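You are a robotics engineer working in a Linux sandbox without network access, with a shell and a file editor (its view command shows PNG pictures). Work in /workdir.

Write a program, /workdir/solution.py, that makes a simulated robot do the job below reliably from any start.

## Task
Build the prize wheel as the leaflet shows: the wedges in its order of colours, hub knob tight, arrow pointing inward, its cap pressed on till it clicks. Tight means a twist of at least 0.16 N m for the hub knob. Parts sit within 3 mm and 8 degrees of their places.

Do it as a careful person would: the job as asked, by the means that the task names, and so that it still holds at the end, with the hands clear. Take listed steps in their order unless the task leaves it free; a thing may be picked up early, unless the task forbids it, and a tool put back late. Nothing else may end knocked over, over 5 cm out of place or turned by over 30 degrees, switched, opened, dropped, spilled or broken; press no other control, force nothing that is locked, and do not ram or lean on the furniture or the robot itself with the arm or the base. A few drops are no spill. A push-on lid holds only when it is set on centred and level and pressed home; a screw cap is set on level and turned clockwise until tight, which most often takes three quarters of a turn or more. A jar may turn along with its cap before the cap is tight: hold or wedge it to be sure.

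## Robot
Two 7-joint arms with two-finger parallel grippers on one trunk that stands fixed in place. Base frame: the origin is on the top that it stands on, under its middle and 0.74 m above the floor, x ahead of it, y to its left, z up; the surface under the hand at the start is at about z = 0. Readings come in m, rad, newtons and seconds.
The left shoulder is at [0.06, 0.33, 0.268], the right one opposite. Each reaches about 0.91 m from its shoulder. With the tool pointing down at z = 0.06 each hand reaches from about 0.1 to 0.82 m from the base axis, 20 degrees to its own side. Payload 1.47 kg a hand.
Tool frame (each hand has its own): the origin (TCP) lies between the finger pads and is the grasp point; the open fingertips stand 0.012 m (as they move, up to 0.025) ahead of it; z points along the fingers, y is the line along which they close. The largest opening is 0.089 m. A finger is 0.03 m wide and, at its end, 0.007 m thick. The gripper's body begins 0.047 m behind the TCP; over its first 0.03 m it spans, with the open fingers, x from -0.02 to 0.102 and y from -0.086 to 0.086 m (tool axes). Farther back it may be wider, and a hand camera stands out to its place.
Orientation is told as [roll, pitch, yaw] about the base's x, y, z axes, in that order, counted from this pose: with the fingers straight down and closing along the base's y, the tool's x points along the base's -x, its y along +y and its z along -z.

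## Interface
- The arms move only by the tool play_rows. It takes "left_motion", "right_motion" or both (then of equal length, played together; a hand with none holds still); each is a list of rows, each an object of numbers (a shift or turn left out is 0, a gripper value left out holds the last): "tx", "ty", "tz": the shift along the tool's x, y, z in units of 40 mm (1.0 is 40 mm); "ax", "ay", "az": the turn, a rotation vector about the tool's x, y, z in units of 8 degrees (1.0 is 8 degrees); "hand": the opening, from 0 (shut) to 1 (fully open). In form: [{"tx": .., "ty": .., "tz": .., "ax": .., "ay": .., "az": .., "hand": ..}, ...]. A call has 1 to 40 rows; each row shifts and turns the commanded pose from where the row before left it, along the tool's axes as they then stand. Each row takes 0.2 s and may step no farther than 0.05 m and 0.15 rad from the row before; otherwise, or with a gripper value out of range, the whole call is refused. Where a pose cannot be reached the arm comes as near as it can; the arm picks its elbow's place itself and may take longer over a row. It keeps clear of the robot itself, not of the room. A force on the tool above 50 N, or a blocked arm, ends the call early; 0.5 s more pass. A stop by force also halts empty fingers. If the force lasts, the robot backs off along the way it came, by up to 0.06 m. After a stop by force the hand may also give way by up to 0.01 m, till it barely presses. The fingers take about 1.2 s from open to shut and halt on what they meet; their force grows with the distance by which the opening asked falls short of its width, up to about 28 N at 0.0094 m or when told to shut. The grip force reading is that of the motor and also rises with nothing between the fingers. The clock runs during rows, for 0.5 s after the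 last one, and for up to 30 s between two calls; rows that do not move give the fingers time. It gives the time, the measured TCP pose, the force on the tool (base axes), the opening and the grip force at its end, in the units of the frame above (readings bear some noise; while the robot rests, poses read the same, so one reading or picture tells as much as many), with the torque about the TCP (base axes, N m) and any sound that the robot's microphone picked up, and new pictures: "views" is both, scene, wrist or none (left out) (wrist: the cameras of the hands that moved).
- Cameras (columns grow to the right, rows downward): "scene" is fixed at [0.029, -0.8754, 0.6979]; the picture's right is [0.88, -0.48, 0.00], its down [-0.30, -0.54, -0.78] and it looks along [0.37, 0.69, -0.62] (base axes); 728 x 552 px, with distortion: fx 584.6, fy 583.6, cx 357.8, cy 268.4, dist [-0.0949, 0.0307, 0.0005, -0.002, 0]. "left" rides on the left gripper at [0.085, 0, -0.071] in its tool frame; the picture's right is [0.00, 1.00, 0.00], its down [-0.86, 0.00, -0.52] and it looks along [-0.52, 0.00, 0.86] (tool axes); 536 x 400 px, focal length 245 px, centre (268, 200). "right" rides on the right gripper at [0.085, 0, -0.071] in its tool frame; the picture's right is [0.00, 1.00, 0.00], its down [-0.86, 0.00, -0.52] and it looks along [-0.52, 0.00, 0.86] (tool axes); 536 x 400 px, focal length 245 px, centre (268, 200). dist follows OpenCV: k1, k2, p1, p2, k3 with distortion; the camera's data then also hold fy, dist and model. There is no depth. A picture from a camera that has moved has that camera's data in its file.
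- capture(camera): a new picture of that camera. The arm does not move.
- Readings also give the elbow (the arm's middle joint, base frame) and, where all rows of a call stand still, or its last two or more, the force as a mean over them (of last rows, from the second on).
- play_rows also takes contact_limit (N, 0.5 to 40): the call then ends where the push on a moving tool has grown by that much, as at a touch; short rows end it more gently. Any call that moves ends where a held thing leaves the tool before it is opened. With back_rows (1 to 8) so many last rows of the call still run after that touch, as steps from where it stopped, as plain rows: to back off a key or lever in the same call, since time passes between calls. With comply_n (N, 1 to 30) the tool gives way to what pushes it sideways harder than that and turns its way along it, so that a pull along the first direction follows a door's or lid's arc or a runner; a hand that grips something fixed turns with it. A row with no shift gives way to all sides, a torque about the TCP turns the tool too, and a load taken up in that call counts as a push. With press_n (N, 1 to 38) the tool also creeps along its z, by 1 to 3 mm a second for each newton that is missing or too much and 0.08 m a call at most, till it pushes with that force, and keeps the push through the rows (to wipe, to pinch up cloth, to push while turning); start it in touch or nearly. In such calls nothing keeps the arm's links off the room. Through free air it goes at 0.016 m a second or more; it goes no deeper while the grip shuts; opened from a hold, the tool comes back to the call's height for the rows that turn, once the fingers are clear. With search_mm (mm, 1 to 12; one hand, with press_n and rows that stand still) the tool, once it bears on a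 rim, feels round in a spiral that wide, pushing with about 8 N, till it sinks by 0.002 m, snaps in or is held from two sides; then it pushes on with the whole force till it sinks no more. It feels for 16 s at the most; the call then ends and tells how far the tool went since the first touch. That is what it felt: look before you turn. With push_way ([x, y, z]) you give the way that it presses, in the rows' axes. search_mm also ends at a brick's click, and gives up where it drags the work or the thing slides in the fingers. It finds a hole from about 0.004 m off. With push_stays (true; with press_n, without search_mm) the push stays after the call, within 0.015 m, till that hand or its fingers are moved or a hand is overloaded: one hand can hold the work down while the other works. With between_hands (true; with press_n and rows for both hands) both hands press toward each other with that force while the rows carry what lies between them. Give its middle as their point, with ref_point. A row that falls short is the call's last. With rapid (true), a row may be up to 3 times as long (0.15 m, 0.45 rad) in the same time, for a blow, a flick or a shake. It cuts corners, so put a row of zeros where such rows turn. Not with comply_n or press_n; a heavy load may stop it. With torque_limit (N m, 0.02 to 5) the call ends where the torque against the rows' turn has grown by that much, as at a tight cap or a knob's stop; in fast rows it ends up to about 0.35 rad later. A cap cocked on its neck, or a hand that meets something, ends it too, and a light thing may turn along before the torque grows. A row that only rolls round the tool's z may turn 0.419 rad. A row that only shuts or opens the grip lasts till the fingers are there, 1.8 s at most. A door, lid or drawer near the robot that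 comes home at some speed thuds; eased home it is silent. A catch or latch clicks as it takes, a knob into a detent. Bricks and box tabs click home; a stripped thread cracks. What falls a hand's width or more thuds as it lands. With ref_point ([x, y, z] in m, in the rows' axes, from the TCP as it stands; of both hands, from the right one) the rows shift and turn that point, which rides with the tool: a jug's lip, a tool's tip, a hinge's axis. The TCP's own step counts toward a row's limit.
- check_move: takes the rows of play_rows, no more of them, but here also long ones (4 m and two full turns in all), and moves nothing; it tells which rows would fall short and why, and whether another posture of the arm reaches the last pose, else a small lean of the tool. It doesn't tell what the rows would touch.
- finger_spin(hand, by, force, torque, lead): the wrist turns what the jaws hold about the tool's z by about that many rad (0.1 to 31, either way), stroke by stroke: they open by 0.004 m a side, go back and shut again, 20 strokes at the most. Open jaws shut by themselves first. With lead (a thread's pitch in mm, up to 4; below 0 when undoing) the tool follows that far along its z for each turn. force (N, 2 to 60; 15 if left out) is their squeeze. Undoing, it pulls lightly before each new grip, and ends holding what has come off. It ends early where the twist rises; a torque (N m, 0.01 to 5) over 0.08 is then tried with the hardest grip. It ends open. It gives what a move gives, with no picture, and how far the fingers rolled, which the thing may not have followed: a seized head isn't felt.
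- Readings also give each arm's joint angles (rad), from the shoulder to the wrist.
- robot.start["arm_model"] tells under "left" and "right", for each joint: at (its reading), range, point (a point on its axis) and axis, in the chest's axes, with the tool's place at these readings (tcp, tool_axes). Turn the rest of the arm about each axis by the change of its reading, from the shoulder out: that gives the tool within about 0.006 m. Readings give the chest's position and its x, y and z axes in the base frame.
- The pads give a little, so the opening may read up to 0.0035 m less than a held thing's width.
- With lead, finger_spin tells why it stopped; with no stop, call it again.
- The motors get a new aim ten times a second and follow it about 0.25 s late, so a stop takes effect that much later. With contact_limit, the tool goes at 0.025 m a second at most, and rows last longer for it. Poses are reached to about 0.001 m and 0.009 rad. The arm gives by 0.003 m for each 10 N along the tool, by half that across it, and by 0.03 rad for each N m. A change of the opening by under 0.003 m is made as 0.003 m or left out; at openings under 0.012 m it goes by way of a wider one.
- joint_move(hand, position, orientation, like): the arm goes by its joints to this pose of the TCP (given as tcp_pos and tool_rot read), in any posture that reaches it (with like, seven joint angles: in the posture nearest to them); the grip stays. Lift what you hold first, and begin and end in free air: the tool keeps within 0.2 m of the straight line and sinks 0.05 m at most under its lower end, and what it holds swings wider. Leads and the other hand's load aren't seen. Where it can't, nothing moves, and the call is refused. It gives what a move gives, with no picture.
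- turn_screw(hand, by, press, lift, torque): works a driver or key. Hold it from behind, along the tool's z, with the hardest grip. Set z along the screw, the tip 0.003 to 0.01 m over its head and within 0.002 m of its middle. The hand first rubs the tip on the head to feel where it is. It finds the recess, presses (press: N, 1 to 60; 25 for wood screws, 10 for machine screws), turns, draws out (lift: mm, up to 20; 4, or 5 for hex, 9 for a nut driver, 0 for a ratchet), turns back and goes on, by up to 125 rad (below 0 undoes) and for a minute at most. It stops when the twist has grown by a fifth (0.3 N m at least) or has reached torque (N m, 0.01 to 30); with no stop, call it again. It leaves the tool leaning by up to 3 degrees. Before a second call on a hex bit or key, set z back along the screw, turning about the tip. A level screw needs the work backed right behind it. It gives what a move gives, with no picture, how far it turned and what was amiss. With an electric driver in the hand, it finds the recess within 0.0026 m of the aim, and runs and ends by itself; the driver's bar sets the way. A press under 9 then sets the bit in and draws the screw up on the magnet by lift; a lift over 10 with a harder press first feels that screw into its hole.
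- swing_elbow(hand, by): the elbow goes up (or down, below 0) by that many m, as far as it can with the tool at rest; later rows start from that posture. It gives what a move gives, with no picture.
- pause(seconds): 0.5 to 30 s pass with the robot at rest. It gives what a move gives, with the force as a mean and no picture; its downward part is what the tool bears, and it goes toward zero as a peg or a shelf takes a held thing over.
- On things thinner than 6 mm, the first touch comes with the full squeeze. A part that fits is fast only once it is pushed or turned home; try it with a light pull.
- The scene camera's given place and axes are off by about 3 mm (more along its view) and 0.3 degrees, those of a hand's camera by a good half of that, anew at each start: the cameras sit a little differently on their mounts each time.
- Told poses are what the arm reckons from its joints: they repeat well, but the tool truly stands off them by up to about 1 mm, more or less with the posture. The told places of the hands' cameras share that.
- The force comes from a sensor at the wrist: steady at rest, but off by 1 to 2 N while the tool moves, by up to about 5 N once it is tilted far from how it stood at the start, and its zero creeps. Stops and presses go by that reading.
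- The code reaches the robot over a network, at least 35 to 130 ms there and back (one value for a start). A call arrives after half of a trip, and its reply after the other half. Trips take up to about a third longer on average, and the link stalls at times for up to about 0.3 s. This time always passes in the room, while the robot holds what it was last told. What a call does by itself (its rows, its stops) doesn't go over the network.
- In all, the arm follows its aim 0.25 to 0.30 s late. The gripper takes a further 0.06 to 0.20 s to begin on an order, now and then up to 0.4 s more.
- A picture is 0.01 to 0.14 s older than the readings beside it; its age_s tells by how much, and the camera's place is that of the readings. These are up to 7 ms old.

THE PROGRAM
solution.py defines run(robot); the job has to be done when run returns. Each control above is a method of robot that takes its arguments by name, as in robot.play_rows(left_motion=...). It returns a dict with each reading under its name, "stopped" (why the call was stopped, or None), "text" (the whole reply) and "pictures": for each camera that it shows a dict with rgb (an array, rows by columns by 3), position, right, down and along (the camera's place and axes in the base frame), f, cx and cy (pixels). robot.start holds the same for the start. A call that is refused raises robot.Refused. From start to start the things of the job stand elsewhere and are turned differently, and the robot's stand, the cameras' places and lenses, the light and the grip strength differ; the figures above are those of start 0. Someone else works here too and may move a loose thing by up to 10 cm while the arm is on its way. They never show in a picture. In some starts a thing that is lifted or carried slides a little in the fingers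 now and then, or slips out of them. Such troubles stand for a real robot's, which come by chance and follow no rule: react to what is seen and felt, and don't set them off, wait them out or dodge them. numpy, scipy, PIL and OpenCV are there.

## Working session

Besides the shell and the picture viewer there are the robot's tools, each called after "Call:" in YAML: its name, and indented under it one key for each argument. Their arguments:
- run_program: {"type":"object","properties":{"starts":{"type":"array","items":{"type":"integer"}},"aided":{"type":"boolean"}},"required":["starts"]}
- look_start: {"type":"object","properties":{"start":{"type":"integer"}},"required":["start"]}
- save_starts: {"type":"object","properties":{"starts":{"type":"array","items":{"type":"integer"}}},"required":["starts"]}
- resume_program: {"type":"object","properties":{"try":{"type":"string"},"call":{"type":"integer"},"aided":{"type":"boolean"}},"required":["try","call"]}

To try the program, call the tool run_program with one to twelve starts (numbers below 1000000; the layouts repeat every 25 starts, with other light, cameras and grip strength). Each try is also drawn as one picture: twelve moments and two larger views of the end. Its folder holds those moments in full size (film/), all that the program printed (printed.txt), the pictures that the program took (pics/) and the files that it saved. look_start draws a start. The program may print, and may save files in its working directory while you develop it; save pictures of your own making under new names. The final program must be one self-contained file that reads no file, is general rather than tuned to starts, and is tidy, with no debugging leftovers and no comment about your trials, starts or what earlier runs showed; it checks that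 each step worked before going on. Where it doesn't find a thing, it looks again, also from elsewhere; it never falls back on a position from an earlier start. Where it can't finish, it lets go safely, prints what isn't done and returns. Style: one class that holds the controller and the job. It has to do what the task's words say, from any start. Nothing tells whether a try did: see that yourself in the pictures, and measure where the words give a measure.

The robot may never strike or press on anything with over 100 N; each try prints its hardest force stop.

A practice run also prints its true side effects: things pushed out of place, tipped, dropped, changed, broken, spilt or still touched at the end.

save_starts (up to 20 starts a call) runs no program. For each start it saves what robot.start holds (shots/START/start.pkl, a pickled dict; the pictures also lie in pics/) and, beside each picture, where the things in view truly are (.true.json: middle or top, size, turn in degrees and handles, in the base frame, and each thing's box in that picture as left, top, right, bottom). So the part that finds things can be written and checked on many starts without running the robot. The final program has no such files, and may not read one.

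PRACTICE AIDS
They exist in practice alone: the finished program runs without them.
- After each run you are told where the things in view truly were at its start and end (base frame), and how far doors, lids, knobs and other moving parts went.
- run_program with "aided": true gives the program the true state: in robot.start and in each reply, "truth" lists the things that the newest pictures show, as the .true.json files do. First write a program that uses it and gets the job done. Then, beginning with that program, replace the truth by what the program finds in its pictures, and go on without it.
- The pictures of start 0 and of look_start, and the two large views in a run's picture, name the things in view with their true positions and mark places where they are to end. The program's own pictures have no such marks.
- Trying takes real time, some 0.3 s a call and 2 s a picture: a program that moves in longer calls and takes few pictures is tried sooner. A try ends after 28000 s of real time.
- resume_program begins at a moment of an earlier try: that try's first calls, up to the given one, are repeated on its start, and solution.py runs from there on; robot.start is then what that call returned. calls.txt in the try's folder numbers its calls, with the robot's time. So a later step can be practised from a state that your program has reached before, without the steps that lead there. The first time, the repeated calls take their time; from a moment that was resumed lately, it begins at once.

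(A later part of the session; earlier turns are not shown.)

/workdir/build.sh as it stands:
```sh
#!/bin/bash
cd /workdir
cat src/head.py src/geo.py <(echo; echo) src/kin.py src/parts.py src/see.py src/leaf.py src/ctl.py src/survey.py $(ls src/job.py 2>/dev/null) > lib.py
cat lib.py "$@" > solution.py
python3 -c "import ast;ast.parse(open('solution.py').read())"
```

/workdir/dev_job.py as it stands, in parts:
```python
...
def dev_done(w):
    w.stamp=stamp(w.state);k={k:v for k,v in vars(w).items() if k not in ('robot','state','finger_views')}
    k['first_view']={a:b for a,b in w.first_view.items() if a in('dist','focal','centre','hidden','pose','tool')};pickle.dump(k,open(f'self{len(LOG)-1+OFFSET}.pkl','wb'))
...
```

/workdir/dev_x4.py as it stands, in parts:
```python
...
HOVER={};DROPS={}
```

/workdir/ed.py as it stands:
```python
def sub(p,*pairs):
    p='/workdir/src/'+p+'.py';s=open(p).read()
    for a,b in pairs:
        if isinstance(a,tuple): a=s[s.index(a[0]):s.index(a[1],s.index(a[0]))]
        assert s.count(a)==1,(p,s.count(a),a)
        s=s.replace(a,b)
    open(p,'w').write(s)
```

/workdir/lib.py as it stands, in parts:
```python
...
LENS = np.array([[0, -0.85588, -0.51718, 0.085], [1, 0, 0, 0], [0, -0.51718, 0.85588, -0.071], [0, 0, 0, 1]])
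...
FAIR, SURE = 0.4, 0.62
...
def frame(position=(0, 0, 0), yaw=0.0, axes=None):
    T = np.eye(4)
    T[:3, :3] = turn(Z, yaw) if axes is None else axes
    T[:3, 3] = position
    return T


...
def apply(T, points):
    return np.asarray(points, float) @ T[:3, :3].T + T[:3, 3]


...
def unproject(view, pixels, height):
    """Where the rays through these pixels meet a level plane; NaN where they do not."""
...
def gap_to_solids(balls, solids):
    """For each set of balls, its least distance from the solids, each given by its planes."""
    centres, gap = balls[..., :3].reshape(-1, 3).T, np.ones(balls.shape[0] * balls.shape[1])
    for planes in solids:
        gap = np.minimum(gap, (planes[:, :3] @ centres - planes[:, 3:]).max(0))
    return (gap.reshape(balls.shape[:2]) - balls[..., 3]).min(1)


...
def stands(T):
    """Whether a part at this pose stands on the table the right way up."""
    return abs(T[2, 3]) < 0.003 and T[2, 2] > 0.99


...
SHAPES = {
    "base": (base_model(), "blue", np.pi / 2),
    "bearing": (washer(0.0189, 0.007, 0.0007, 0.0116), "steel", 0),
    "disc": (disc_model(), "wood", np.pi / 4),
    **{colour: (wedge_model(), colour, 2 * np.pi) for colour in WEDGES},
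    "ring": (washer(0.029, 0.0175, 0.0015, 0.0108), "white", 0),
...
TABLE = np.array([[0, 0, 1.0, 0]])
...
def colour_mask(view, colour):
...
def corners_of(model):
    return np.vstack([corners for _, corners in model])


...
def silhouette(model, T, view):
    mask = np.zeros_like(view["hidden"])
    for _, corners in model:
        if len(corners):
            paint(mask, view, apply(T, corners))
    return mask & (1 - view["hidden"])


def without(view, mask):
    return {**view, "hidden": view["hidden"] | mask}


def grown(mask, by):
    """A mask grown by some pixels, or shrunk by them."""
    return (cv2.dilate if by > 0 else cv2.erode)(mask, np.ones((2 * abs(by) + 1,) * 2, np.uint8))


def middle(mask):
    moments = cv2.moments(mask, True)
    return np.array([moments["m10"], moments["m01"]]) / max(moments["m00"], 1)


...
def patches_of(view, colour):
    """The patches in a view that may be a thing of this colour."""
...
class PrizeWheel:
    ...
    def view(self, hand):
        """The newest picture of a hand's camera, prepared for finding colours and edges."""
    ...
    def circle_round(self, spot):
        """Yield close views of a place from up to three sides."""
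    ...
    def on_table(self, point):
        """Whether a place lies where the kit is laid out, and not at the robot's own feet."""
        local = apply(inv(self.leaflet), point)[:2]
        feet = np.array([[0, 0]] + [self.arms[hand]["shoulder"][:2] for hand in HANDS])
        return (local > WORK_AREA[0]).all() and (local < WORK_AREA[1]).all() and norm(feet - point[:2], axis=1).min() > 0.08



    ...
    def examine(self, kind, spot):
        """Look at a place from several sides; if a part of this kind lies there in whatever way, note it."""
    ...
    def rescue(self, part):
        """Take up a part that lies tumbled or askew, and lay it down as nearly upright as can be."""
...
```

```bash
cd /workdir; cat src/ctl.py src/geo.py
```

```text
class PrizeWheel:
    """The controller of both arms, and the job."""

    def __init__(self, robot):
        self.robot, self.state = robot, robot.start
        self.arms = {hand: arm_geometry(robot.start["arm_model"][hand], robot.start["chest position"])
                     for hand in HANDS}
        self.cast = {hand: table_tint(robot.start["pictures"][hand]["rgb"]) - TABLE_TINT for hand in HANDS}
        self.lens = dict.fromkeys(HANDS, LENS)
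        self.finger_views = {hand: [] for hand in HANDS}
        self.held = dict.fromkeys(HANDS)
        self.leaflet, self.colours, self.first_view = None, None, None
        self.parts, self.sounds = [], ""
        self.last_seen, self.astray = None, False

    # Readings and pictures

    def tool(self, hand):
        axes = Rotation.from_euler("xyz", self.state[hand + "_tool_rot"]).as_matrix() @ DOWN
        return frame(self.state[hand + "_tcp_pos"], axes=axes)

    def joints(self, hand):
        return np.array(self.state[hand + "_joint angles"])

    def opening(self, hand):
        return self.state[hand + "_gripper_width"]

    def view(self, hand):
        """The newest picture of a hand's camera, prepared for finding colours and edges."""
        picture = self.state["pictures"][hand]
        axes = Rotation.from_matrix(np.c_[picture["right"], picture["down"], picture["along"]]).as_matrix()
        tool = frame(self.state[hand + "_tcp_pos"], axes=axes @ LENS[:3, :3].T)
        view = prepare(picture, self.cast[hand])
        if self.opening(hand) > WIDEST - 0.0005 and len(self.finger_views[hand]) < 4:
            self.finger_views[hand].append({**view, "pose": LENS, "hidden": view["hidden"].copy()})
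            fingers, support = refine(FINGERS, np.eye(4), self.finger_views[hand], [0.002] * 6, (8, 6, 4, 3, 2, 2))
            if support > 0.5:
                self.lens[hand] = inv(fingers) @ LENS
        view.update(tool=tool, pose=tool @ self.lens[hand])
        hide_fingers(view, self.opening(hand))
        return view

    def look(self, hand):
        self.play(hand, [{}], views="wrist")
        return self.view(hand)

    # What the arms have to keep clear of

    def fixtures(self, hand):
        """The wall, the leaflet, the neighbours' things, the camera mast and the other arm's column."""
        column = self.arms[other(hand)]["shoulder"]
        solids = [bounds(corners) for corners in (
            pillar((0, 0), 0.08, 0, 0.11), pillar((-0.08, 0), 0.08, 0, 1.0),
            pillar(column, 0.06, 0, 0.2), pillar(column, 0.085, 0.2, 0.33))]
        solids += [bounds(corners, self.leaflet) for corners in SURROUNDINGS]
        return solids + [bounds(LEAFLET[0][1], self.leaflet, np.array([-0.262, 0, 0.15]) / 0.302)]

    def solids(self, but=None):
        return [bounds(corners, part["pose"]) for part in self.parts if part is not but
                for _, corners in SHAPES[part["kind"]][0] if len(corners)]

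    def own_gap(self, hand, links, tool_balls):
        """The room between the hand or wrist and the same arm's column and upper arm."""
        column = bounds(pillar(self.arms[hand]["shoulder"], 0.05, 0, 0.32))
        far_end = np.concatenate([links[:, 6:], tool_balls], 1)
        return np.minimum(gap_to_solids(far_end, [column]), gap_to_balls(far_end, links[:, :2]) + 0.015)

    def body(self, hand, postures):
        """Balls that enclose the whole arm and what it holds, in each of these postures."""
        tools, links = forward(self.arms[hand], postures)
        held = self.held[hand]
        load = apply(held["pose"], corners_of(SHAPES[held["kind"]][0])[::3]) if held else ()
        return np.concatenate([links, carried(tools, hand_balls(self.opening(hand), load))], 1)

    def postures(self, hand, poses, opening, but=None, near=None, count=72):
        """For each tool pose the arm's best posture, and its strain: endless where there is none."""
        arm, fixtures = self.arms[hand], self.fixtures(hand)
        balls = carried(poses, hand_balls(opening))
        bulky = balls[0, :, 3] > 0.01
        solids = fixtures + self.solids(but)
        crowded = (strain(gap_to_solids(balls[:, bulky], solids + [TABLE]), 0.03)
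                   + strain(gap_to_solids(balls[:, ~bulky], solids), 0.01))
        usable = np.flatnonzero(np.isfinite(crowded))
        costs, best = np.full(len(poses), np.inf), np.zeros((len(poses), 7))
        index, q = inverse(arm, poses[usable], count)
        if len(q):
            index, links = usable[index], forward(arm, q)[1]
            outward = np.cross(Z, links[:, 6, :3] - arm["shoulder"])
            swing = np.sum((links[:, 2, :3] - arm["shoulder"]) * outward, 1) / norm(outward, axis=1)
            cost = (crowded[index] + strain(joint_margin(arm, q), JOINT_ROOM).sum(1) + strain(q[:, 3] - 0.42, 0.4)
                    + strain(gap_to_solids(links[:, 2:], fixtures + [TABLE]) - 0.01, 0.08)
                    + strain(self.own_gap(hand, links, balls[index][:, bulky]), 0.04)
                    + 20 * swing ** 2 + 0.15 * (q[:, 2] ** 2 + q[:, 4] ** 2))
            if near is not None:
                cost += 2 * np.abs(q - near).sum(1)
            order = np.argsort(-cost)
            costs[index[order]], best[index[order]] = cost[order], q[order]
        return best, costs

    # Moves

    def play(self, hand, rows, **options):
        """Play rows, and tell why they were stopped, if they were."""
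        self.state = self.robot.play_rows(**{hand + "_motion": rows}, **options)
        self.sounds += "".join(self.state["text"].partition("heard:")[2].splitlines()[:1])
        return self.state["stopped"] or ""

    def rows(self, hand, goal, step=0.03):
        """Rows along the straight way to a pose."""
        change = inv(self.tool(hand)) @ goal
        spin = Rotation.from_matrix(change[:3, :3]).as_rotvec()
        count = int(min(40, max(1, np.ceil(norm(change[:3, 3]) / step), np.ceil(norm(spin) / 0.12))))
        shifts = change[:3, 3] @ Rotation.from_rotvec(np.outer(np.arange(count), spin / count)).as_matrix()
        return [dict(zip(("tx", "ty", "tz", "ax", "ay", "az"),
                         map(float, np.r_[shift / 0.04, np.degrees(spin) / 8] / count))) for shift in shifts]

    def move(self, hand, goal, step=0.03, opening=None, **options):
        """Go straight to a pose, and tell why that was stopped, if it was."""
        rows = self.rows(hand, goal, step)
        if opening is not None:
            rows[0]["hand"] = min(opening / WIDEST, 1.0)
        return self.play(hand, rows, **options)

    def reaches(self, hand, goal):
        """Whether the robot itself holds the straight way to a pose to be in reach."""
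        text = self.robot.check_move(**{hand + "_motion": self.rows(hand, goal)})["text"]
        if "fall short" in text: print("   SHORT", text[:200])  #D
        return "fall short" not in text

    def rise(self, hand, height, **options):
        return self.move(hand, raised(self.tool(hand), height), **options)

    def grip(self, hand, opening):
        self.play(hand, [{"hand": min(opening / WIDEST, 1.0)}])

    def settle(self, hand, goal, within=0.00035):
        """Step toward a pose till the readings agree with it."""
        for _ in range(4):
            error = inv(self.tool(hand)) @ goal
            if (norm((goal - self.tool(hand))[:2, 3]) < within and norm(error[:3, 3]) < 0.001
                    and Rotation.from_matrix(error[:3, :3]).magnitude() < 0.008):
                return
            self.move(hand, goal, 0.01)

    def route(self, hand, goal, blockers=None):
        """Postures by way of which the arm gets to a goal without touching anything."""
        arm, start = self.arms[hand], self.joints(hand)
        fixtures, solids = self.fixtures(hand), self.solids() + [TABLE]
        stops, checked = [start, goal], {}

        def clear(a, b):
            q = between(stops[a], stops[b])
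            balls, tcp = self.body(hand, q), forward(arm, q)[0][:, :3, 3]
            gaps = [(gap_to_solids(balls[:, 2:], fixtures), 0.025), (gap_to_solids(balls[:, 6:], solids), 0.015),
                    (self.own_gap(hand, balls[:, :8], balls[:, 8:]), 0.01)]
            if blockers is not None:
                gaps.append((gap_to_balls(balls, blockers), 0.02))
            ends = [k for k, stop in ((0, a), (-1, b)) if stop < 2]
            straight = np.linspace(tcp[0], tcp[-1], 20)
            return (all(gap.min() > min([wanted, *(gap[ends] - 0.003)]) for gap, wanted in gaps)
                    and norm(tcp[:, None] - straight, axis=2).min(1).max() < 0.15
                    and tcp[:, 2].min() > tcp[[0, -1], 2].min() - 0.035)

        if clear(0, 1):
            return [goal]
        for q in np.linspace(start, goal, 5):
            T = forward(arm, q)[0][0]
            outward = (T[:3, 3] - arm["shoulder"]) * [1, 1, 0]
            inward = outward * (0.33 / norm(outward) - 1)
            poses = np.array([frame(pull * inward + lift * Z) @ T for pull in (0, 1) for lift in (0, 0.05, 0.13, 0.28)])
            found, costs = self.postures(hand, poses, self.opening(hand), near=q, count=48)
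            stops += list(found[np.isfinite(costs)])
        effort = 0.8 + np.abs(np.array(stops)[:, None] - stops).max(2) + 0.2 * norm(np.array(stops)[:, None] - stops, axis=2)
        queue, reached = [(0.0, [0])], set()
        while queue:
            spent, way = heapq.heappop(queue)
            if way[-1] in reached or (len(way) > 1 and not clear(*way[-2:])):
                continue
            if way[-1] == 1:
                return [stops[k] for k in way[1:]]
            reached.add(way[-1])
            for k in set(range(len(stops))) - reached:
                ahead = effort[k, 1] * (k != 1) - effort[way[-1], 1] * (len(way) > 1)
                heapq.heappush(queue, (spent + effort[way[-1], k] + ahead, way + [k]))
        return None

    def follow(self, hand, route, halvings=2):
        """Go from posture to posture, in halves where a whole step is refused; tells whether that worked."""
        for q in route:
            T = forward(self.arms[hand], q)[0][0]
            angles = Rotation.from_matrix(T[:3, :3] @ DOWN).as_euler("xyz")
            try:
                self.state = self.robot.joint_move(hand=hand, position=T[:3, 3].tolist(),
                                                   orientation=angles.tolist(), like=q.tolist())
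            except self.robot.Refused:
                if not (halvings and self.follow(hand, [(self.joints(hand) + q) / 2, q], halvings - 1)):
                    return False
            if self.state["stopped"]:
                return False
        return True

    def give_way(self, hand, swept):
        """Take an idle arm out of the room that the other one needs."""
        if gap_to_balls(self.body(hand, self.joints(hand)), swept)[0] > 0.1:
            return True
        shoulder = self.arms[hand]["shoulder"]
        poses = np.array([frame([*shoulder[:2], height], np.sign(shoulder[1]) * bearing)
                          @ frame([radius, 0, 0], yaw) @ frame(axes=DOWN)
                          for bearing, radius, height, yaw in product(np.arange(-0.3, 2.0, 0.3), (0.23, 0.3, 0.45, 0.58),
                                                                      (0.33, 0.45), (np.pi, 1.2, -1.2))])
        q, costs = self.postures(hand, poses, self.opening(hand), count=48)
        gaps, way = gap_to_balls(self.body(hand, q), swept), np.abs(q - self.joints(hand)).max(1)
        costs += strain(gaps - 0.02, 0.25) + 60 * np.maximum(0.11 - gaps, 0) + 0.2 * way
        blockers = self.body(other(hand), self.joints(other(hand)))[0]
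        for k in ranked(costs)[:10]:
            route = self.route(hand, q[k], blockers)
            if way[k] < 0.05 or (route and self.follow(hand, route)):
                return True
        return gap_to_balls(self.body(hand, self.joints(hand)), swept)[0] > 0.06

    def travel(self, hand, goal, then=None):
        """Go through free air to a posture, with room to go on to another one; tell whether that worked."""
        route = self.route(hand, goal)
        if route is None:
            return False
        stops = [self.joints(hand), *route, goal if then is None else then]
        swept = self.body(hand, np.vstack([between(a, b, 0.25) for a, b in zip(stops, stops[1:])])).reshape(-1, 4)
        return self.give_way(other(hand), swept[swept[:, 3] != 0.004]) and self.follow(hand, route)

def turn(axis, angle):
    """Rotation matrices about one axis, for one angle or an array of them."""
    return Rotation.from_rotvec(np.multiply.outer(angle, np.asarray(axis, float))).as_matrix()


def frame(position=(0, 0, 0), yaw=0.0, axes=None):
    T = np.eye(4)
    T[:3, :3] = turn(Z, yaw) if axes is None else axes
    T[:3, 3] = position
    return T


def raised(T, height):
    return frame([0, 0, height]) @ T


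def apply(T, points):
    return np.asarray(points, float) @ T[:3, :3].T + T[:3, 3]


def yaw_of(T):
    return np.arctan2(T[1, 0], T[0, 0])


def wrap(angle, period=2 * np.pi):
    return (angle + period / 2) % period - period / 2


def circle(radius, centre=(0, 0), count=48):
    a = np.arange(count) * 2 * np.pi / count
    return np.c_[np.cos(a), np.sin(a)] * radius + centre


def square(side, centre=(0, 0), yaw=0.0):
    a = yaw + np.pi / 4 + np.arange(4) * np.pi / 2
    return np.c_[np.cos(a), np.sin(a)] * side / np.sqrt(2) + centre


def line(start, end, face_a, face_b, step):
    """Samples of the edge between two faces, as rows of point, tangent and both normals."""
    start, end = np.asarray(start, float), np.asarray(end, float)
    length = norm(end - start)
    count = max(1, int(length / step))
    share = (np.arange(count) + 0.5) / count
    rest = np.r_[(end - start) / length, face_a, face_b]
    return np.c_[start + np.outer(share, end - start), np.tile(rest, (count, 1))]


def prism(outline, low, high, step=0.002, foot=True, crisp=True, holes=(), bores=()):
    """An upright convex solid, with holes from above and bores from below: its edges and its corners.

    The top edges of one that is not crisp count only where they are part of its outline.
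    """
    edges = [line([*a, low], [*b, low], -Z, -Z, step) for ring in bores for a, b in zip(ring, np.roll(ring, -1, axis=0))]
    for ring, outer in [(outline, True)] + [(hole[::-1], False) for hole in holes]:
        ahead = np.roll(ring, -1, axis=0)
        normals = np.cross(np.c_[ahead - ring, np.zeros(len(ring))], Z)
        normals /= norm(normals, axis=1)[:, None]
        for a, b, n, before in zip(ring, ahead, normals, np.roll(normals, 1, axis=0)):
            edges.append(line([*a, high], [*b, high], n, Z if crisp else 0.1 * Z, step))
            if outer and foot:
                edges.append(line([*a, low], [*b, low], n, -Z, step))
            if outer:
                edges.append(line([*a, low + 0.001], [*a, high - 0.001], n, before, step))
    corners = np.vstack([np.c_[outline, np.full(len(outline), z)] for z in (low, high)])
    return np.vstack(edges), corners


def encloses(corners, points, margin):
    """Which of these points lie within a prism, by at least a margin."""
    outline = corners[:len(corners) // 2]
    inward = np.cross(Z, np.roll(outline, -1, axis=0) - outline)
    depth = np.einsum("nmi,mi->nm", points[:, None] - outline, inward / norm(inward, axis=1)[:, None]).min(1)
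    return (depth > margin) & (points[:, 2] > corners[0, 2] + margin) & (points[:, 2] < corners[-1, 2] - margin)


def project(view, points):
    """Pixel positions of points in the base frame; far outside for those behind the camera."""
    local = (np.asarray(points, float) - view["pose"][:3, 3]) @ view["pose"][:3, :3]
    depth = np.maximum(local[..., 2], 1e-4)
    x, y = local[..., 0] / depth, local[..., 1] / depth
    k1, k2, p1, p2, k3 = view["dist"]
    if k1:
        r = np.minimum(x * x + y * y, 2.0)
        gain = 1 + r * (k1 + r * (k2 + r * k3))
        x, y = (x * gain + 2 * p1 * x * y + p2 * (r + 2 * x * x),
                y * gain + 2 * p2 * x * y + p1 * (r + 2 * y * y))
    return np.clip(np.stack([x, y], -1) * view["focal"] + view["centre"], -2e3, 2e3)


def unproject(view, pixels, height):
    """Where the rays through these pixels meet a level plane; NaN where they do not."""
    K = np.diag([*view["focal"], 1.0])
    K[:2, 2] = view["centre"]
    flat = cv2.undistortPoints(np.asarray(pixels, float).reshape(-1, 1, 2), K, view["dist"])
    rays = np.c_[flat[:, 0], np.ones(len(flat))] @ view["pose"][:3, :3].T
    eye = view["pose"][:3, 3]
    return eye + rays * ((height - eye[2]) / np.where(rays[:, 2] < -0.05, rays[:, 2], np.nan))[:, None]


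def sample(image, pixels):
    """Bilinear values at an array of pixel positions; zero outside the image."""
    flat = np.asarray(pixels, np.float32).reshape(-1, 2)
    padded = np.resize(flat, (-(-len(flat) // 1024), 1024, 2))
    values = cv2.remap(image, padded, None, cv2.INTER_LINEAR)
    return values.reshape(-1, *image.shape[2:])[:len(flat)].reshape(pixels.shape[:-1] + image.shape[2:])


def paint(mask, view, corners, value=1):
    hull = cv2.convexHull(np.round(project(view, corners)).astype(np.int32))
    cv2.fillConvexPoly(mask, hull, value)


def visible_edges(model, T, view, crease=0.5):
    """The edge samples of a model at pose T that this view shows: its outline, and creases this crisp."""
    eye = apply(inv(T), view["pose"][:3, 3])
    mask = view["hidden"].copy()
    found = []
    for edges, corners in model[::-1] if eye[2] > 0 else model:
        sight = eye - edges[:, :3]
        front_a = np.sum(sight * edges[:, 6:9], 1) > 0
        front_b = np.sum(sight * edges[:, 9:12], 1) > 0
        seen = edges[(front_a != front_b) | (front_a & (np.abs(edges[:, 11]) > crease))]
        if len(seen):
            free = 1 - cv2.dilate(mask, np.ones((5, 5), np.uint8))
            found.append(seen[sample(free, project(view, apply(T, seen[:, :3]))) > 0])
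        if len(corners):
            paint(mask, view, apply(T, corners))
    return np.vstack(found) if found else np.zeros((0, 12))


def edge_normals(view, T, edges):
    """Pixel positions of edge samples and the unit normals of the edges there."""
    uv = project(view, apply(T, edges[:, :3]))
    along = project(view, apply(T, edges[:, :3] + 1e-4 * edges[:, 3:6])) - uv
    along /= norm(along, axis=1)[:, None] + 1e-12
    return uv, along[:, ::-1] * [1, -1]


def trace(view, uv, normal, reach):
    """Signed distance along each normal to the clearest colour step nearby, and its strength."""
    steps = np.arange(-reach - 0.5, reach + 0.6, 0.5)
    spots = uv[:, None] + steps[None, :, None] * normal[:, None]
    along = normal[:, None, ::-1] * [1, -1]
    slope = sum(sample(view["du"], spots + k * along) * normal[:, None, :1]
                + sample(view["dv"], spots + k * along) * normal[:, None, 1:] for k in (-1, 0, 1))
    strength = norm(slope, axis=2) / 3
    left, mid, right = strength[:, :-2], strength[:, 1:-1], strength[:, 2:]
    merit = np.where((mid > left) & (mid >= right), mid, 0) * np.exp(-0.7 * (steps[1:-1] / reach) ** 2)
    rows, best = np.arange(len(uv)), merit.argmax(1)
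    a, b, c = left[rows, best], mid[rows, best], right[rows, best]
    offset = steps[1:-1][best] + 0.25 * np.clip((a - c) / np.minimum(a - 2 * b + c, -1e-6), -1, 1)
    return offset, np.where(merit[rows, best] > 0, b, 0)


def nudged(T, change):
    """T shifted and turned about its own origin, by a change given in its own axes."""
    return T @ frame(change[:3], axes=Rotation.from_rotvec(change[3:]).as_matrix())


def refine(model, T, views, spread, reaches=(4, 3, 2, 2)):
    """Fit a model's edges to the pictures, held near T by a spread for each of its six freedoms.

    Gives the pose and the share of the visible edges that the pictures confirm.
    """
    spread, change, support = np.asarray(spread, float), np.zeros(6), 0.0
    for reach in reaches:
        now, rows = nudged(T, change), []
        for view in views:
            edges = visible_edges(model, now, view)
            if len(edges):
                uv, normal = edge_normals(view, now, edges)
                slopes = [np.sum((project(view, apply(nudged(T, change + 1e-5 * unit), edges[:, :3]))
                                  - uv) * normal, 1) / 1e-5 for unit in np.eye(6)]
                rows.append(np.c_[np.transpose(slopes), np.transpose(trace(view, uv, normal, reach))])
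        if sum(map(len, rows)) < 8:
            return T, 0.0
        rows = np.vstack(rows)
        J, offset, strength = rows[:, :6] * spread, rows[:, 6], rows[:, 7]
        trust, step = np.clip((strength - FAINT_EDGE) / 6, 0, 1), np.zeros(6)
        for scale in np.array([1, 0.6, 0.4, 0.3, 0.25, 0.25]) * reach:
            weight = trust / (1 + ((offset - J @ step) / scale) ** 2) ** 2
            step = np.linalg.solve((J.T * weight) @ J + np.eye(6), (J.T * weight) @ offset - change / spread)
        change = change + step * spread
        support = np.mean((np.abs(offset - J @ step) < 0.9) & (strength > FAINT_EDGE))
    return nudged(T, change), support


def best_match(model, poses, shifts, views):
    """Of these poses, each with all of these shifts, the one whose edges lie best on those of the pictures."""
    best = (-1.0, poses[0])
    for T in poses:
        total, count = np.zeros(len(shifts)), 10
        for view in views:
            edges = visible_edges(model, T, view, 0.05)
            edges = edges[::len(edges) // 100 + 1]
            if len(edges):
                normal = edge_normals(view, T, edges)[1]
                uv = project(view, apply(T, edges[:, :3]) + shifts[:, None])
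                slope = norm(sample(view["du"], uv) * normal[:, :1] + sample(view["dv"], uv) * normal[:, 1:], axis=2)
                total, count = total + np.sum(slope / (slope + 8), 1), count + len(edges)
        if total.max() / count > best[0]:
            best = (total.max() / count, frame(shifts[total.argmax()]) @ T)
    return best[1]


def search(model, T, views, radius, turns=(0.0,)):
    """The best match on a level grid of shifts and turns round T."""
    pixel = min(norm(view["pose"][:3, 3] - T[:3, 3]) / view["focal"][0] for view in views)
    ticks = np.linspace(-radius, radius, 2 * int(np.clip(radius / (1.5 * pixel), 1, 12)) + 1)
    shifts = np.stack(np.meshgrid(ticks, ticks, [0.0]), -1).reshape(-1, 3) @ T[:3, :3].T
    return best_match(model, [T @ frame(yaw=angle) for angle in turns], shifts, views)
```

```bash
cd /workdir; sed -n 385,402p src/job.py; cat t22.py t23.py r.sh ed.py; ./r.sh 029 200 | tail -40
```

```text
        return True

    def rescue(self, part):
        """Take up a part that lies tumbled or askew, and lay it down as nearly upright as can be."""
        options = []
        for width, poses in pinches(part["kind"]):
            opening, goals = min(width + 0.016, WIDEST), part["pose"] @ poses
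            balls = carried(goals, hand_balls(width))
            usable = (goals[:, 2, 2] < -0.75) & (np.abs(goals[:, 2, 1]) < 0.5) & (gap_to_solids(balls, [TABLE]) > 0.0005)
            poses, goals, askew = poses[usable], goals[usable], np.abs(excess_lean(poses[usable]))
            for hand in HANDS if len(poses) else ():
                costs = (self.efforts(hand, goals, opening, 0.06)[0] + 6 * askew + 3 * (askew > 0.05)
                         + (lean_cost(goals) + lean_cost(poses)) / 10 + 3 * np.abs(goals[:, 2, 1]))
                options += [(costs[k], hand, poses[k], width, opening) for k in ranked(costs)[:4]]
        for cost, hand, grasp, width, opening in sorted(options, key=lambda option: option[0]):
            goal = part["pose"] @ grasp
            print(f"t={self.state['t']} c{len(LOG)} rescue", hand, round(cost, 2), width, vec(grasp)[:3], goal[2, :3], grasp[2, :3], excess_lean(grasp))  #D
            if self.approach(hand, goal, (0.08, 0.06), opening):
import sys,lib
from ds import *
lib.LOG=[];lib.vec=lambda T:(np.r_[T[:3,3],Rotation.from_matrix(T[:3,:3]).as_rotvec()]*1e3).round(1);lib.show=lambda *a:0
def world(run,selfpath):
    L=pickle.load(open(f'runs/{run}/log.pkl','rb'));k=pickle.load(open(selfpath,'rb'))
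    w=PrizeWheel.__new__(PrizeWheel);vars(w).update(k);w.finger_views={h:[0]*4 for h in HANDS};w.held=dict.fromkeys(HANDS);return w,L
def view_at(w,L,c):
    w.state=L[c][2];h=[x for x in w.state['pictures'] if x in HANDS][0];v=w.view(h);return without(v,w.screens(h,v))
def pics(L,a,b): return [c for c in range(a,min(b,len(L))) if L[c][2] and L[c][2].get('pictures')]
def tile(w,v,kind,spot,c,r=.06,px=250):
    uv=project(v,np.array(spot));s=int(245*r/norm(v['pose'][:3,3]-spot));im=v['rgb'][:,:,::-1].copy();out=[]
    m=np.zeros_like(im);m[v['off table']>OFF_TABLE]=90;m[colour_mask(v,SHAPES[kind][1])>0]=(0,160,160);m[v['hidden']>0]=(80,0,0)
    for p,_ in w.strays(kind,v,np.array(spot)): cv2.drawContours(m,cv2.findContours(p,0,1)[0],-1,(0,0,255),1)
    for x in (im,m):
        x=cv2.resize(cv2.getRectSubPix(x,(2*s,2*s),tuple(map(float,uv))),(px,px),interpolation=cv2.INTER_CUBIC);cv2.putText(x,str(c),(2,14),0,.5,(0,0,255),1);out.append(x)
    return np.vstack(out)
if __name__=='__main__':
    ims=[]
    w,L=world('025_start67','runs/022_start67/self274.pkl');w.forget(*w.loose('spacer'))
    for c in pics(L,15,23): ims.append(tile(w,view_at(w,L,c),'spacer',[.266,-.072,.005],c))
    w,L=world('025_start67','runs/025_start67/self416.pkl');w.forget(*w.loose('post'))
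    for c in pics(L,158,173): ims.append(tile(w,view_at(w,L,c),'post',[.55,.141,.008],c))
    sheet(ims,5)
from t22 import *
def ex(w,L,kind,spot,a,b):
    spot=np.array([*spot,.02]);V=[view_at(w,L,c) for c in pics(L,a,b)];C=[[p for p,t in w.strays(kind,v,spot) if norm(t-spot)<.06][:3] for v in V]
    print(kind,pics(L,a,b),[len(c) for c in C]);V=[v for v,c in zip(V,C) if c];C=[c for c in C if c];t0=time.time();T,s=any_pose(kind,V,C,spot);print(lib.vec(T),s,round(time.time()-t0,1))
    return [overlay(v,SHAPES[kind][0],T,250) for v in V]
if __name__=='__main__':
    ims=[]
    w,L=world('025_start67','runs/022_start67/self274.pkl');w.forget(*w.loose('spacer'))
    ims+=ex(w,L,'spacer',[.269,-.076],16,22)
    w,L=world('025_start67','runs/025_start67/self341.pkl');w.forget(*w.loose('knob'))
    ims+=ex(w,L,'knob',[.721,-.353],83,89)
    w,L=world('025_start67','runs/025_start67/self416.pkl');w.forget(*w.loose('post'))
    ims+=ex(w,L,'post',[.539,.137],161,167)
    sheet(ims,5)
#!/bin/bash
grep -v "fits\|in hand\|sight\|lower\|^  File\|^    [a-z~^]\|strays\|seen\|at grasp\|push\|socket\|firmly\|spin\|turned\|pulled" runs/$1*/out.txt | sed 's/np.float64//g' | cut -c1-${2:-200}
def sub(p,*pairs):
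    p='/workdir/src/'+p+'.py';s=open(p).read()
    for a,b in pairs:
        if isinstance(a,tuple): a=s[s.index(a[0]):s.index(a[1],s.index(a[0]))]
        assert s.count(a)==1,(p,s.count(a),a)
        s=s.replace(a,b)
    open(p,'w').write(s)
   looked for bearing 146 [] [[0.157, -0.149], [-0.021, -0.321]]
      any -0.9/0.23/58 -2.0/0.16/84 -2.1/0.15/60 -2.2/0.14/85 -2.4/0.13/79 -2.5/0.11/94 -2.5/0.11/58 -2.5/0.12/72 -2.6/0.12/68 -2.7/0.11/40
   examined bearing 0.23 [ 155.5 -131.6   -3.1  116.5 -999.6   10.8] 58
   looked for bearing 157 [] []
   looked for bearing 159 [] [[0.708, 0.197], [0.759, 0.221]]
   looked for bearing 167 [] [[0.461, -0.012]]
   looked for bearing 175 [] [[0.739, -0.272], [0.144, -0.307], [0.158, -0.353]]
   looked for bearing 182 [] []
   looked for bearing 187 [] [[0.189, -0.196], [-0.031, -0.29], [0.298, -0.633]]
      any 2.5/0.48/100 2.0/0.44/56 1.8/0.42/94 1.5/0.41/56 1.4/0.40/82 1.3/0.39/41 1.3/0.39/52 1.2/0.40/84 1.1/0.38/12 1.0/0.38/87
   examined bearing 0.48 [ 166.7 -194.9   -9.   428.8 1694.7   -6.4] 100
REFUSED joint_move right [-0.057 -0.334  0.106] [-2.56 -0.39  0.06  2.89 -0.28  1.4   2.88] it found no way there; nothing moved
REFUSED joint_move right [-0.057 -0.334  0.106] [-2.56 -0.39  0.06  2.89 -0.28  1.4   2.88] it found no way there; nothing moved
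REFUSED joint_move right [-0.057 -0.334  0.106] [-2.56 -0.39  0.06  2.89 -0.28  1.4   2.88] it found no way there; nothing moved
   looked for bearing 205 [] []
   looked for bearing 207 [] [[0.51, -0.062], [0.257, 0.034]]
      any 0.3/0.32/56 -1.7/0.19/56 -2.4/0.15/71 -2.6/0.13/77 -2.6/0.14/13 -2.7/0.14/34 -2.8/0.13/33 -2.9/0.12/70 -3.0/0.12/61 -3.0/0.12/61
   examined bearing 0.32 [ 548.8  -62.6  -14.5 -148.8  959.5  102.4] 56
      any 0.4/0.32/96 -0.2/0.29/96 -0.4/0.28/81 -0.9/0.25/98 -1.7/0.20/84 -2.1/0.18/91 -2.1/0.16/91 -2.4/0.16/73 -2.5/0.15/95 -2.6/0.15/62
   examined bearing 0.32 [ 259.9   20.2  -27.3 -247.6 1656.1   98.1] 96
   looked for bearing 222 [] []
   looked for bearing 224 [] []
   looked for bearing 226 [] [[0.139, -0.387], [0.128, -0.386], [0.002, -0.392], [0.058, -0.414], [0.079, -0.431]]
   looked for bearing 238 [] []
   looked for bearing 242 [] []
   looked for bearing 245 [] [[0.71, -0.263]]
   looked for bearing 252 [] [[0.009, 0.267]]
   looked for bearing 261 [] [[0.163, -0.15], [0.124, -0.633]]
      any 2.2/0.46/106 1.6/0.44/65 1.4/0.40/103 1.3/0.39/32 1.1/0.38/75 1.0/0.37/9 0.9/0.36/57 0.9/0.36/34 0.8/0.36/19 0.8/0.35/50
   examined bearing 0.46 [ 150.9 -203.   -17.4 1396.1 1226.5  -78.5] 106
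   looked for bearing 274 [] []
   looked for bearing 277 [] []
   looked for bearing 281 [] [[0.167, 0.013], [0.164, -0.155], [0.129, 0.101]]
      any 1.5/0.40/59 0.5/0.34/59 -0.1/0.30/89 -0.3/0.28/27 -0.4/0.27/85 -0.5/0.26/43 -0.6/0.26/74 -0.7/0.25/30 -0.8/0.24/19 -0.9/0.24/91
   examined bearing 0.4 [  158.2   -30.9   -19.    -27.6 -1024.4  -127.9] 59
      any 1.5/0.40/45 0.5/0.34/98 -0.1/0.29/82 -0.4/0.27/54 -0.4/0.27/90 -0.6/0.26/73 -0.6/0.25/54 -0.7/0.25/89 -0.8/0.25/55 -0.8/0.24/71
   examined bearing 0.4 [ 135.6  143.1   23.  -656.8 -432.1   -6.8] 45
Traceback (most recent call last):
RuntimeError: the bearing is not to be found
```

```bash
cd /workdir; cat src/kin.py | sed -n 55,133p; cat src/leaf.py | head -60; grep -n "strays\|looked for" runs/029*/out.txt | head -30; ls runs/029*
```

```text
    z3 = np.cos(q4)[:, None] * z5 - np.sin(q4)[:, None] * x4
    q = np.c_[np.arctan2(z3[:, 1], z3[:, 0]), np.arccos(np.clip(z3[:, 2], -1, 1)),
              np.arctan2(y4[:, 2], -np.cross(y4, z3)[:, 2]), q4,
              np.arctan2(np.sum(x5 * y4, 1), np.sum(x5 * x4, 1)), q6, np.pi - roll]
    q = np.vstack([q, q * [1, -1, 1, 1, 1, 1, 1] + [np.pi, 0, np.pi, 0, 0, 0, 0]]) * arm["sign"]
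    centre = arm["limits"].mean(1)
    q = wrap(q - centre) + centre
    usable = joint_margin(arm, q).min(1) > 0.06
    return np.tile(index, 2)[usable], q[usable]


def joint_margin(arm, postures):
    return np.minimum(postures - arm["limits"][:, 0], arm["limits"][:, 1] - postures)


def hand_balls(opening, load=()):
    """Balls in the tool's frame that enclose the hand, its camera, and a part given by its corners."""
    balls = [(0, 0, -0.2, 0.048), (0, 0, -0.15, 0.048), (0, 0, -0.1, 0.045), (-0.04, 0, -0.15, 0.035),
             (0.055, 0, -0.11, 0.025)] + [(0.082, y, -0.069, 0.022) for y in (-0.045, -0.015, 0.015, 0.045)]
    for side in (1, -1):
        tip, y = fingertip(opening), side * opening / 2
        balls += [(0, side * 0.03, -0.075, 0.028), (0, y + side * 0.018, tip - 0.066, 0.022)]
        balls += [(x, y + side * radius, tip - back, radius)
                  for x in (-0.01, 0, 0.01) for back, radius in ((0.004, 0.004), (0.016, 0.005), (0.032, 0.006))]
    return np.array(balls + [(*corner, 0) for corner in load])


def carried(poses, balls):
    """Balls given in the tool's frame, at each of these poses."""
    centres = np.einsum("nij,mj->nmi", poses[:, :3, :3], balls[:, :3]) + poses[:, None, :3, 3]
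    return np.dstack([centres, np.tile(balls[:, 3], (len(poses), 1))])


def bounds(corners, T=np.eye(4), slant=-Z):
    """Ten planes that enclose these corners at pose T, as rows of outward normal and offset."""
    normals = np.vstack([np.c_[circle(1, count=8), np.zeros(8)], Z, slant]) @ T[:3, :3].T
    return np.c_[normals, (apply(T, corners) @ normals.T).max(0)]


def pillar(centre, radius, low, high):
    return prism(circle(radius, centre[:2], 16), low, high, 1)[1]


def gap_to_solids(balls, solids):
    """For each set of balls, its least distance from the solids, each given by its planes."""
    centres, gap = balls[..., :3].reshape(-1, 3).T, np.ones(balls.shape[0] * balls.shape[1])
    for planes in solids:
        gap = np.minimum(gap, (planes[:, :3] @ centres - planes[:, 3:]).max(0))
    return (gap.reshape(balls.shape[:2]) - balls[..., 3]).min(1)


def gap_to_balls(balls, others):
    """For each set of balls, its least distance from the others."""
    distance = norm(balls[:, :, None, :3] - others[..., None, :, :3], axis=-1)
    return (distance - balls[:, :, None, 3] - others[..., None, :, 3]).min((1, 2))


def strain(gap, wanted):
    """A cost that is nil with the wanted room, grows as it shrinks, and is endless without any."""
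    return np.where(gap > 0, 3 * np.maximum(1 - gap / wanted, 0) ** 2, np.inf)


def ranked(costs):
    return np.argsort(costs)[:np.isfinite(costs).sum()]


def between(start, goal, step=0.04):
    """Postures on the even way from one to another."""
    return np.linspace(start, goal, int(np.abs((goal - start) * [1, 1, 1, 1, 0.6, 0.6, 0.3]).max() / step) + 3)


def other(hand):
    return HANDS[hand == "left"]


def box(low, high):
    return np.stack(np.meshgrid(*zip(low, high)), -1).reshape(-1, 3)


def leaflet_match(poses, views):
    """How well the leaflet's blank paper, blue prints and surroundings agree with the pictures."""
    blank = [(u, s) for u in (0.195, 0.14, 0.11, -0.025, -0.06, -0.175, -0.195) for s in (0.06, 0.16, 0.26)]
    blank += [(u, 0.95) for u in np.linspace(-0.19, -0.01, 6)] + [(-0.18, 0.38), (-0.19, 0.5), (-0.14, 0.52)]
    printed = [(u - 0.1215, s + 0.155) for u in (-0.025, 0, 0.025) for s in (-0.08, 0, 0.08)]
    printed += [(0.07, 0.13), (0.04, 0.12), (0.04, 0.22), (0.015, 0.17), (0.165, 0.73), (0.08, 0.65)]
    around = [(u, -0.04) for u in np.linspace(-0.2, 0.2, 9)]
    around += [(u, s) for u in (-0.228, 0.228) for s in np.linspace(0.05, 0.95, 7)]
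    points = leaflet_points(blank + printed + around)
    points = np.einsum("nij,mj->nmi", poses[:, :3, :3], points) + poses[:, None, :3, 3]
    groups = np.repeat(np.eye(3), [len(blank), len(printed), len(around)], axis=0)
    total, count = 0.0, 4.0
    for view in views:
        layers = np.dstack([colour_mask(view, "white"), colour_mask(view, "print"), 1 - view["hidden"]])
        paper, ink, seen = np.moveaxis(sample(cv2.blur(layers.astype(np.float32), (3, 3)), project(view, points)), -1, 0)
        total = total + np.c_[paper @ groups[:, 0], ink @ groups[:, 1], (seen - paper) @ groups[:, 2]]
        count = count + seen @ groups
    return np.prod(total / count, axis=1) ** (1 / 3)


def find_leaflet(views, near):
    """The leaflet's pose, facing a place on the table, and how sure that is."""
    grid = np.mgrid[-1.3:1.31:0.06, 0.1:0.42:0.015, -0.2:0.21:0.015].reshape(3, -1).T
    for step in (1, 0.4, 0.15):
        poses = np.tile(np.eye(4), (len(grid), 1, 1))
        poses[:, :3, :3] = turn(Z, grid[:, 0])
        poses[:, :2, 3] = near[:2] + np.einsum("nij,nj->ni", poses[:, :2, :2], grid[:, 1:])
        match = leaflet_match(poses, views)
        best = np.argsort(-match)[:6]
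        finer = np.mgrid[-2:3, -2:3, -2:3].reshape(3, -1).T * [0.024, 0.006, 0.006] * step
        grid = (grid[best, None] + finer).reshape(-1, 3)
    T, support = refine(LEAFLET, poses[best[0]], views, [0.01, 0.01, 1e-4, 1e-4, 1e-4, 0.03], (8, 5, 3, 2))
    return T, match[best[0]] * support


def read_colours(views, leaflet):
    """The colours in the leaflet's view from above, clockwise from its upper left, if they are clear."""
    angle, radius = np.meshgrid(np.pi * (0.75 - np.arange(8) / 4), [0.014, 0.018, 0.025], indexing="ij")
    spots = np.stack([-0.1215 - radius * np.cos(angle), 0.155 + radius * np.sin(angle) / 0.302], -1)
    shifts = np.mgrid[-4:5, -4:5].reshape(2, -1, 1, 1).transpose(1, 2, 3, 0) * [0.002, 0.002 / 0.302]
    best = (0.6, None)
    for view in views:
        masks = np.dstack([colour_mask({**view, "hidden": 0}, colour) for colour in WEDGES]).astype(np.float32)
        for shares in sample(masks, project(view, apply(leaflet, leaflet_points(spots + shifts)))).mean(2):
            order = shares.argmax(1)
            if len(set(order[:4])) == 4 and (order[:4] == order[4:]).all() and shares.max(1).min() > best[0]:
                best = (shares.max(1).min(), [WEDGES[k] for k in order])
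    return best[1]


8:   looked for bearing 28 [] [[0.463, -0.095]]
9:   strays 30 1
10:   strays 32 1
11:   strays 34 1
16:   looked for bearing 51 [] [[0.249, -0.156]]
17:   strays 53 2
18:   strays 55 2
19:   strays 58 1
33:   looked for bearing 82 [] [[0.394, -0.013], [0.562, -0.082], [0.565, -0.08], [-0.011, 0.283]]
34:   strays 84 1
35:   strays 86 0
36:   strays 88 0
37:   strays 90 1
38:   strays 93 2
39:   strays 95 4
42:   strays 99 2
43:   strays 102 3
44:   strays 105 2
47:   looked for bearing 107 [] [[0.416, -0.051], [-0.014, 0.174]]
48:   strays 109 0
49:   strays 112 0
50:   looked for bearing 114 [] []
51:   looked for bearing 116 [] [[0.713, -0.268], [0.762, -0.278], [-0.033, -0.468]]
52:   strays 118 1
53:   strays 121 1
56:   strays 123 1
57:   strays 126 0
58:   looked for bearing 128 [] [[0.411, -0.024], [0.563, -0.055]]
59:   looked for bearing 131 [] [[0.281, 0.617], [0.285, 0.61]]
60:   strays 133 0
calls.txt
film
film.png
log.pkl
out.txt
pics
printed.txt
shown.pkl
solution.py
```

```bash
cd /workdir; cp -r src src_v3; python3 - <<'E'
from ed import sub
sub('job',
(('    def strays(self','    def examine(self'),'''    def touchdown(self, view, patch):
        """Where the line of sight to a patch first comes close to something that could bear a part."""
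        points = unproject(view, middle(patch), np.arange(0.1, 0.012, -0.005))
        return points[np.argmax(gap_to_solids(dots(points)[:, None], self.solids() + [TABLE]) < 0.016)]

    def strays(self, kind, view, near):
        """Unaccounted patches that may be a part of this kind, and their places; the likeliest first."""
        model, colour, _ = SHAPES[kind]
        known, found = np.zeros_like(view["hidden"]), []
        for part in self.parts:
            if part["built"] or part["score"] > SURE:
                solids, usual, _ = SHAPES[part["kind"]]
                thin = [solid for solid in solids if len(solid[1]) and np.ptp(solid[1][:, 0]) < 0.015]
                own = silhouette(solids, part["pose"], view)
                known[grown(own, -3) > 0] = 0
                known |= grown(own, 3) & grown(colour_mask(view, usual), 1)
                known |= silhouette(thin, part["pose"], view)
        for patch in patches_of(without(view, known), colour):
            spot = self.touchdown(view, patch)
            if self.on_table(spot):
                size = cv2.countNonZero(patch) / max(cv2.countNonZero(silhouette(model, frame(spot), view)), 1)
                if 0.2 < size < 3:
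                    found.append((abs(np.log(size)) + norm(spot[:2] - near[:2]) / 0.08, patch, spot))
        return [stray[1:] for stray in sorted(found, key=lambda stray: stray[0])]

'''),
('''        for view in self.circle_round(spot):
            patches''','''        for view in self.circle_round(spot, 0.22 if kind == "disc" else 0.1):
            patches'''),
('''            corners = np.pad(apply(T, corners_of(SHAPES[kind][0])), [(0, 0), (0, 1)])
            borne = corners[:, 2].min() > -0.005 and gap_to_solids(corners[None], self.solids() + [TABLE])[0] < 0.008
            if support > SURE - 0.04 and borne:''','''            corners = apply(T, corners_of(SHAPES[kind][0]))
            gap = gap_to_solids(dots([*corners, corners.mean(0)])[None], self.solids() + [TABLE])[0]
            if support > SURE - 0.04 and corners[:, 2].min() > -0.005 and gap < 0.008:'''),
('''            if not stands(part["pose"]):
                self.rescue(part)''','''            if self.adopt(part):
                print("ADOPTED", kind)  #D
                dev_done(self)  #D
                return
            if not stands(part["pose"]):
                self.rescue(part)'''),
('''    def fit(self, kind):''','''    def adopt(self, part):
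        """Count a part that fell into its seat as built in, unless it has yet to be tightened or pressed on."""
        kind, seats = part["kind"], self.seats(part["kind"])
        errors = inv(seats) @ part["pose"]
        aligned = errors[:, 0, 0].max() > 0.995 or not SHAPES[kind][2]
        if kind not in ("knob", "cap") and norm(errors[0, :3, 3]) < 0.0022 and errors[0, 2, 2] > 0.997 and aligned:
            part.update(pose=seats[0], built=True)
        return part["built"]

    def fit(self, kind):'''))
sub('kin',('def carried(','''def dots(points):
    """Points as balls of no size."""
    return np.pad(points, [(0, 0), (0, 1)])


def carried('''))
sub('survey',('def circle_round(self, spot):','def circle_round(self, spot, distance=0.1):'),('frame([0.03, 0, -0.1])','frame([0.3 * (0.2 - distance), 0, -distance])'))
E
cat > tmp/d.py <<'E'
DROPS={'disc':[None]};HOVER={'bearing':[(0,0,0)],'disc':[(0,0,0)],'red':[(0,0,3)],'purple':[(4,3,3)],'ring':[(0,0,0)],'spacer':[(0,0,0)],'knob':[(0,0,0)],'post':[(0,0,0)],'arrow':[(0,0,0)],'cap':[(0,0,0)]}
E
./build.sh dev_job.py dev_x4.py tmp/d.py; python3 - <<'E'
import numpy as np
for d in (.1,.22):
    x=.3*(.2-d); p=np.array([-x,0,d])-[.085,0,-.071]; print(d, np.degrees(np.arctan2(-p[0],p[2])), 'cam axis 31; fingers begin at', 31-np.degrees(np.arctan(.49)),np.linalg.norm(p))
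E
```

```text
0.1 33.92140858178192 cam axis 31; fingers begin at 4.895145990900705 0.20607280266934788
0.22 15.188456976867924 cam axis 31; fingers begin at 4.895145990900705 0.30153275112332323
```

```bash
cd /workdir; python3 - <<'E'
from ed import sub
sub('survey',('distance=0.1):','distance=0.205):'),('frame([0.3 * (0.2 - distance), 0, -distance])','frame(-apply(LENS, distance * Z))'))
sub('job',('0.22 if kind == "disc" else 0.1)','0.32 if kind == "disc" else 0.205)'))
E
./build.sh dev_job.py dev_x4.py tmp/d.py
```

```text
(no output)
```

Call:
run_program:
  starts: [0]
  aided: true

```text
start 0: the program ran to its end; ended at 691 s after 332 calls; force stops 0; side effects: none; picture: runs/030_start0/film.png
truly, at the start (base frame, m): wheel base middle [0.414, -0.045, 0.042], turned -78.0 degrees; thrust bearing middle [0.422, -0.3, 0.006], turned 61.0 degrees; wheel disc middle [0.59, -0.381, 0.015], turned 79.0 degrees; teal wedge middle [0.378, 0.171, 0.013], turned -76.0 degrees; yellow wedge middle [0.177, 0.492, 0.013], turned -154.0 degrees; purple wedge middle [0.544, 0.268, 0.013], turned 179.0 degrees; red wedge middle [0.273, 0.298, 0.013], turned -6.0 degrees; teal wedge middle [0.535, 0.374, 0.013], turned 165.0 degrees; yellow wedge middle [0.156, 0.169, 0.013], turned 11.0 degrees; purple wedge middle [0.411, 0.297, 0.013], turned -162.0 degrees; red wedge middle [0.368, 0.504, 0.013], turned -98.0 degrees; keeper ring middle [0.155, -0.19, 0.006], turned 153.0 degrees; brass spacer middle [0.321, -0.236, 0.005], turned 4.0 degrees; pointer post middle [0.486, 0.157, 0.037], turned -58.0 degrees; pointer arrow middle [0.404, -0.533, 0.005], turned -116.0 degrees; hub knob middle [0.231, -0.299, 0.014], turned 12.0 degrees
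truly, at the end (base frame, m): wheel base middle [0.412, -0.046, 0.042], turned -78.0 degrees; thrust bearing middle [0.245, -0.106, 0.006], turned 104.0 degrees; wheel disc middle [0.59, -0.381, 0.015], turned 79.0 degrees; teal wedge middle [0.378, 0.171, 0.013], turned -76.0 degrees; purple wedge middle [0.544, 0.268, 0.013], turned 179.0 degrees; red wedge middle [0.273, 0.298, 0.013], turned -6.0 degrees; teal wedge middle [0.535, 0.374, 0.013], turned 165.0 degrees; yellow wedge middle [0.156, 0.169, 0.013], turned 11.0 degrees; purple wedge middle [0.411, 0.297, 0.013], turned -162.0 degrees; red wedge middle [0.368, 0.504, 0.013], turned -98.0 degrees; keeper ring middle [0.155, -0.19, 0.006], turned 153.0 degrees; brass spacer middle [0.321, -0.236, 0.005], turned 4.0 degrees; pointer post middle [0.486, 0.157, 0.037], turned -58.0 degrees; pointer arrow middle [0.404, -0.533, 0.005], turned -116.0 degrees; hub knob middle [0.231, -0.299, 0.014], turned 12.0 degrees; pointer cap middle [0.456, -0.579, 0.008], turned 88.0 degrees
wall 1137 cpu 129 built 1 ntimeError(f"the {kind} is not to be found")
RuntimeError: the bearing is not to be found
```

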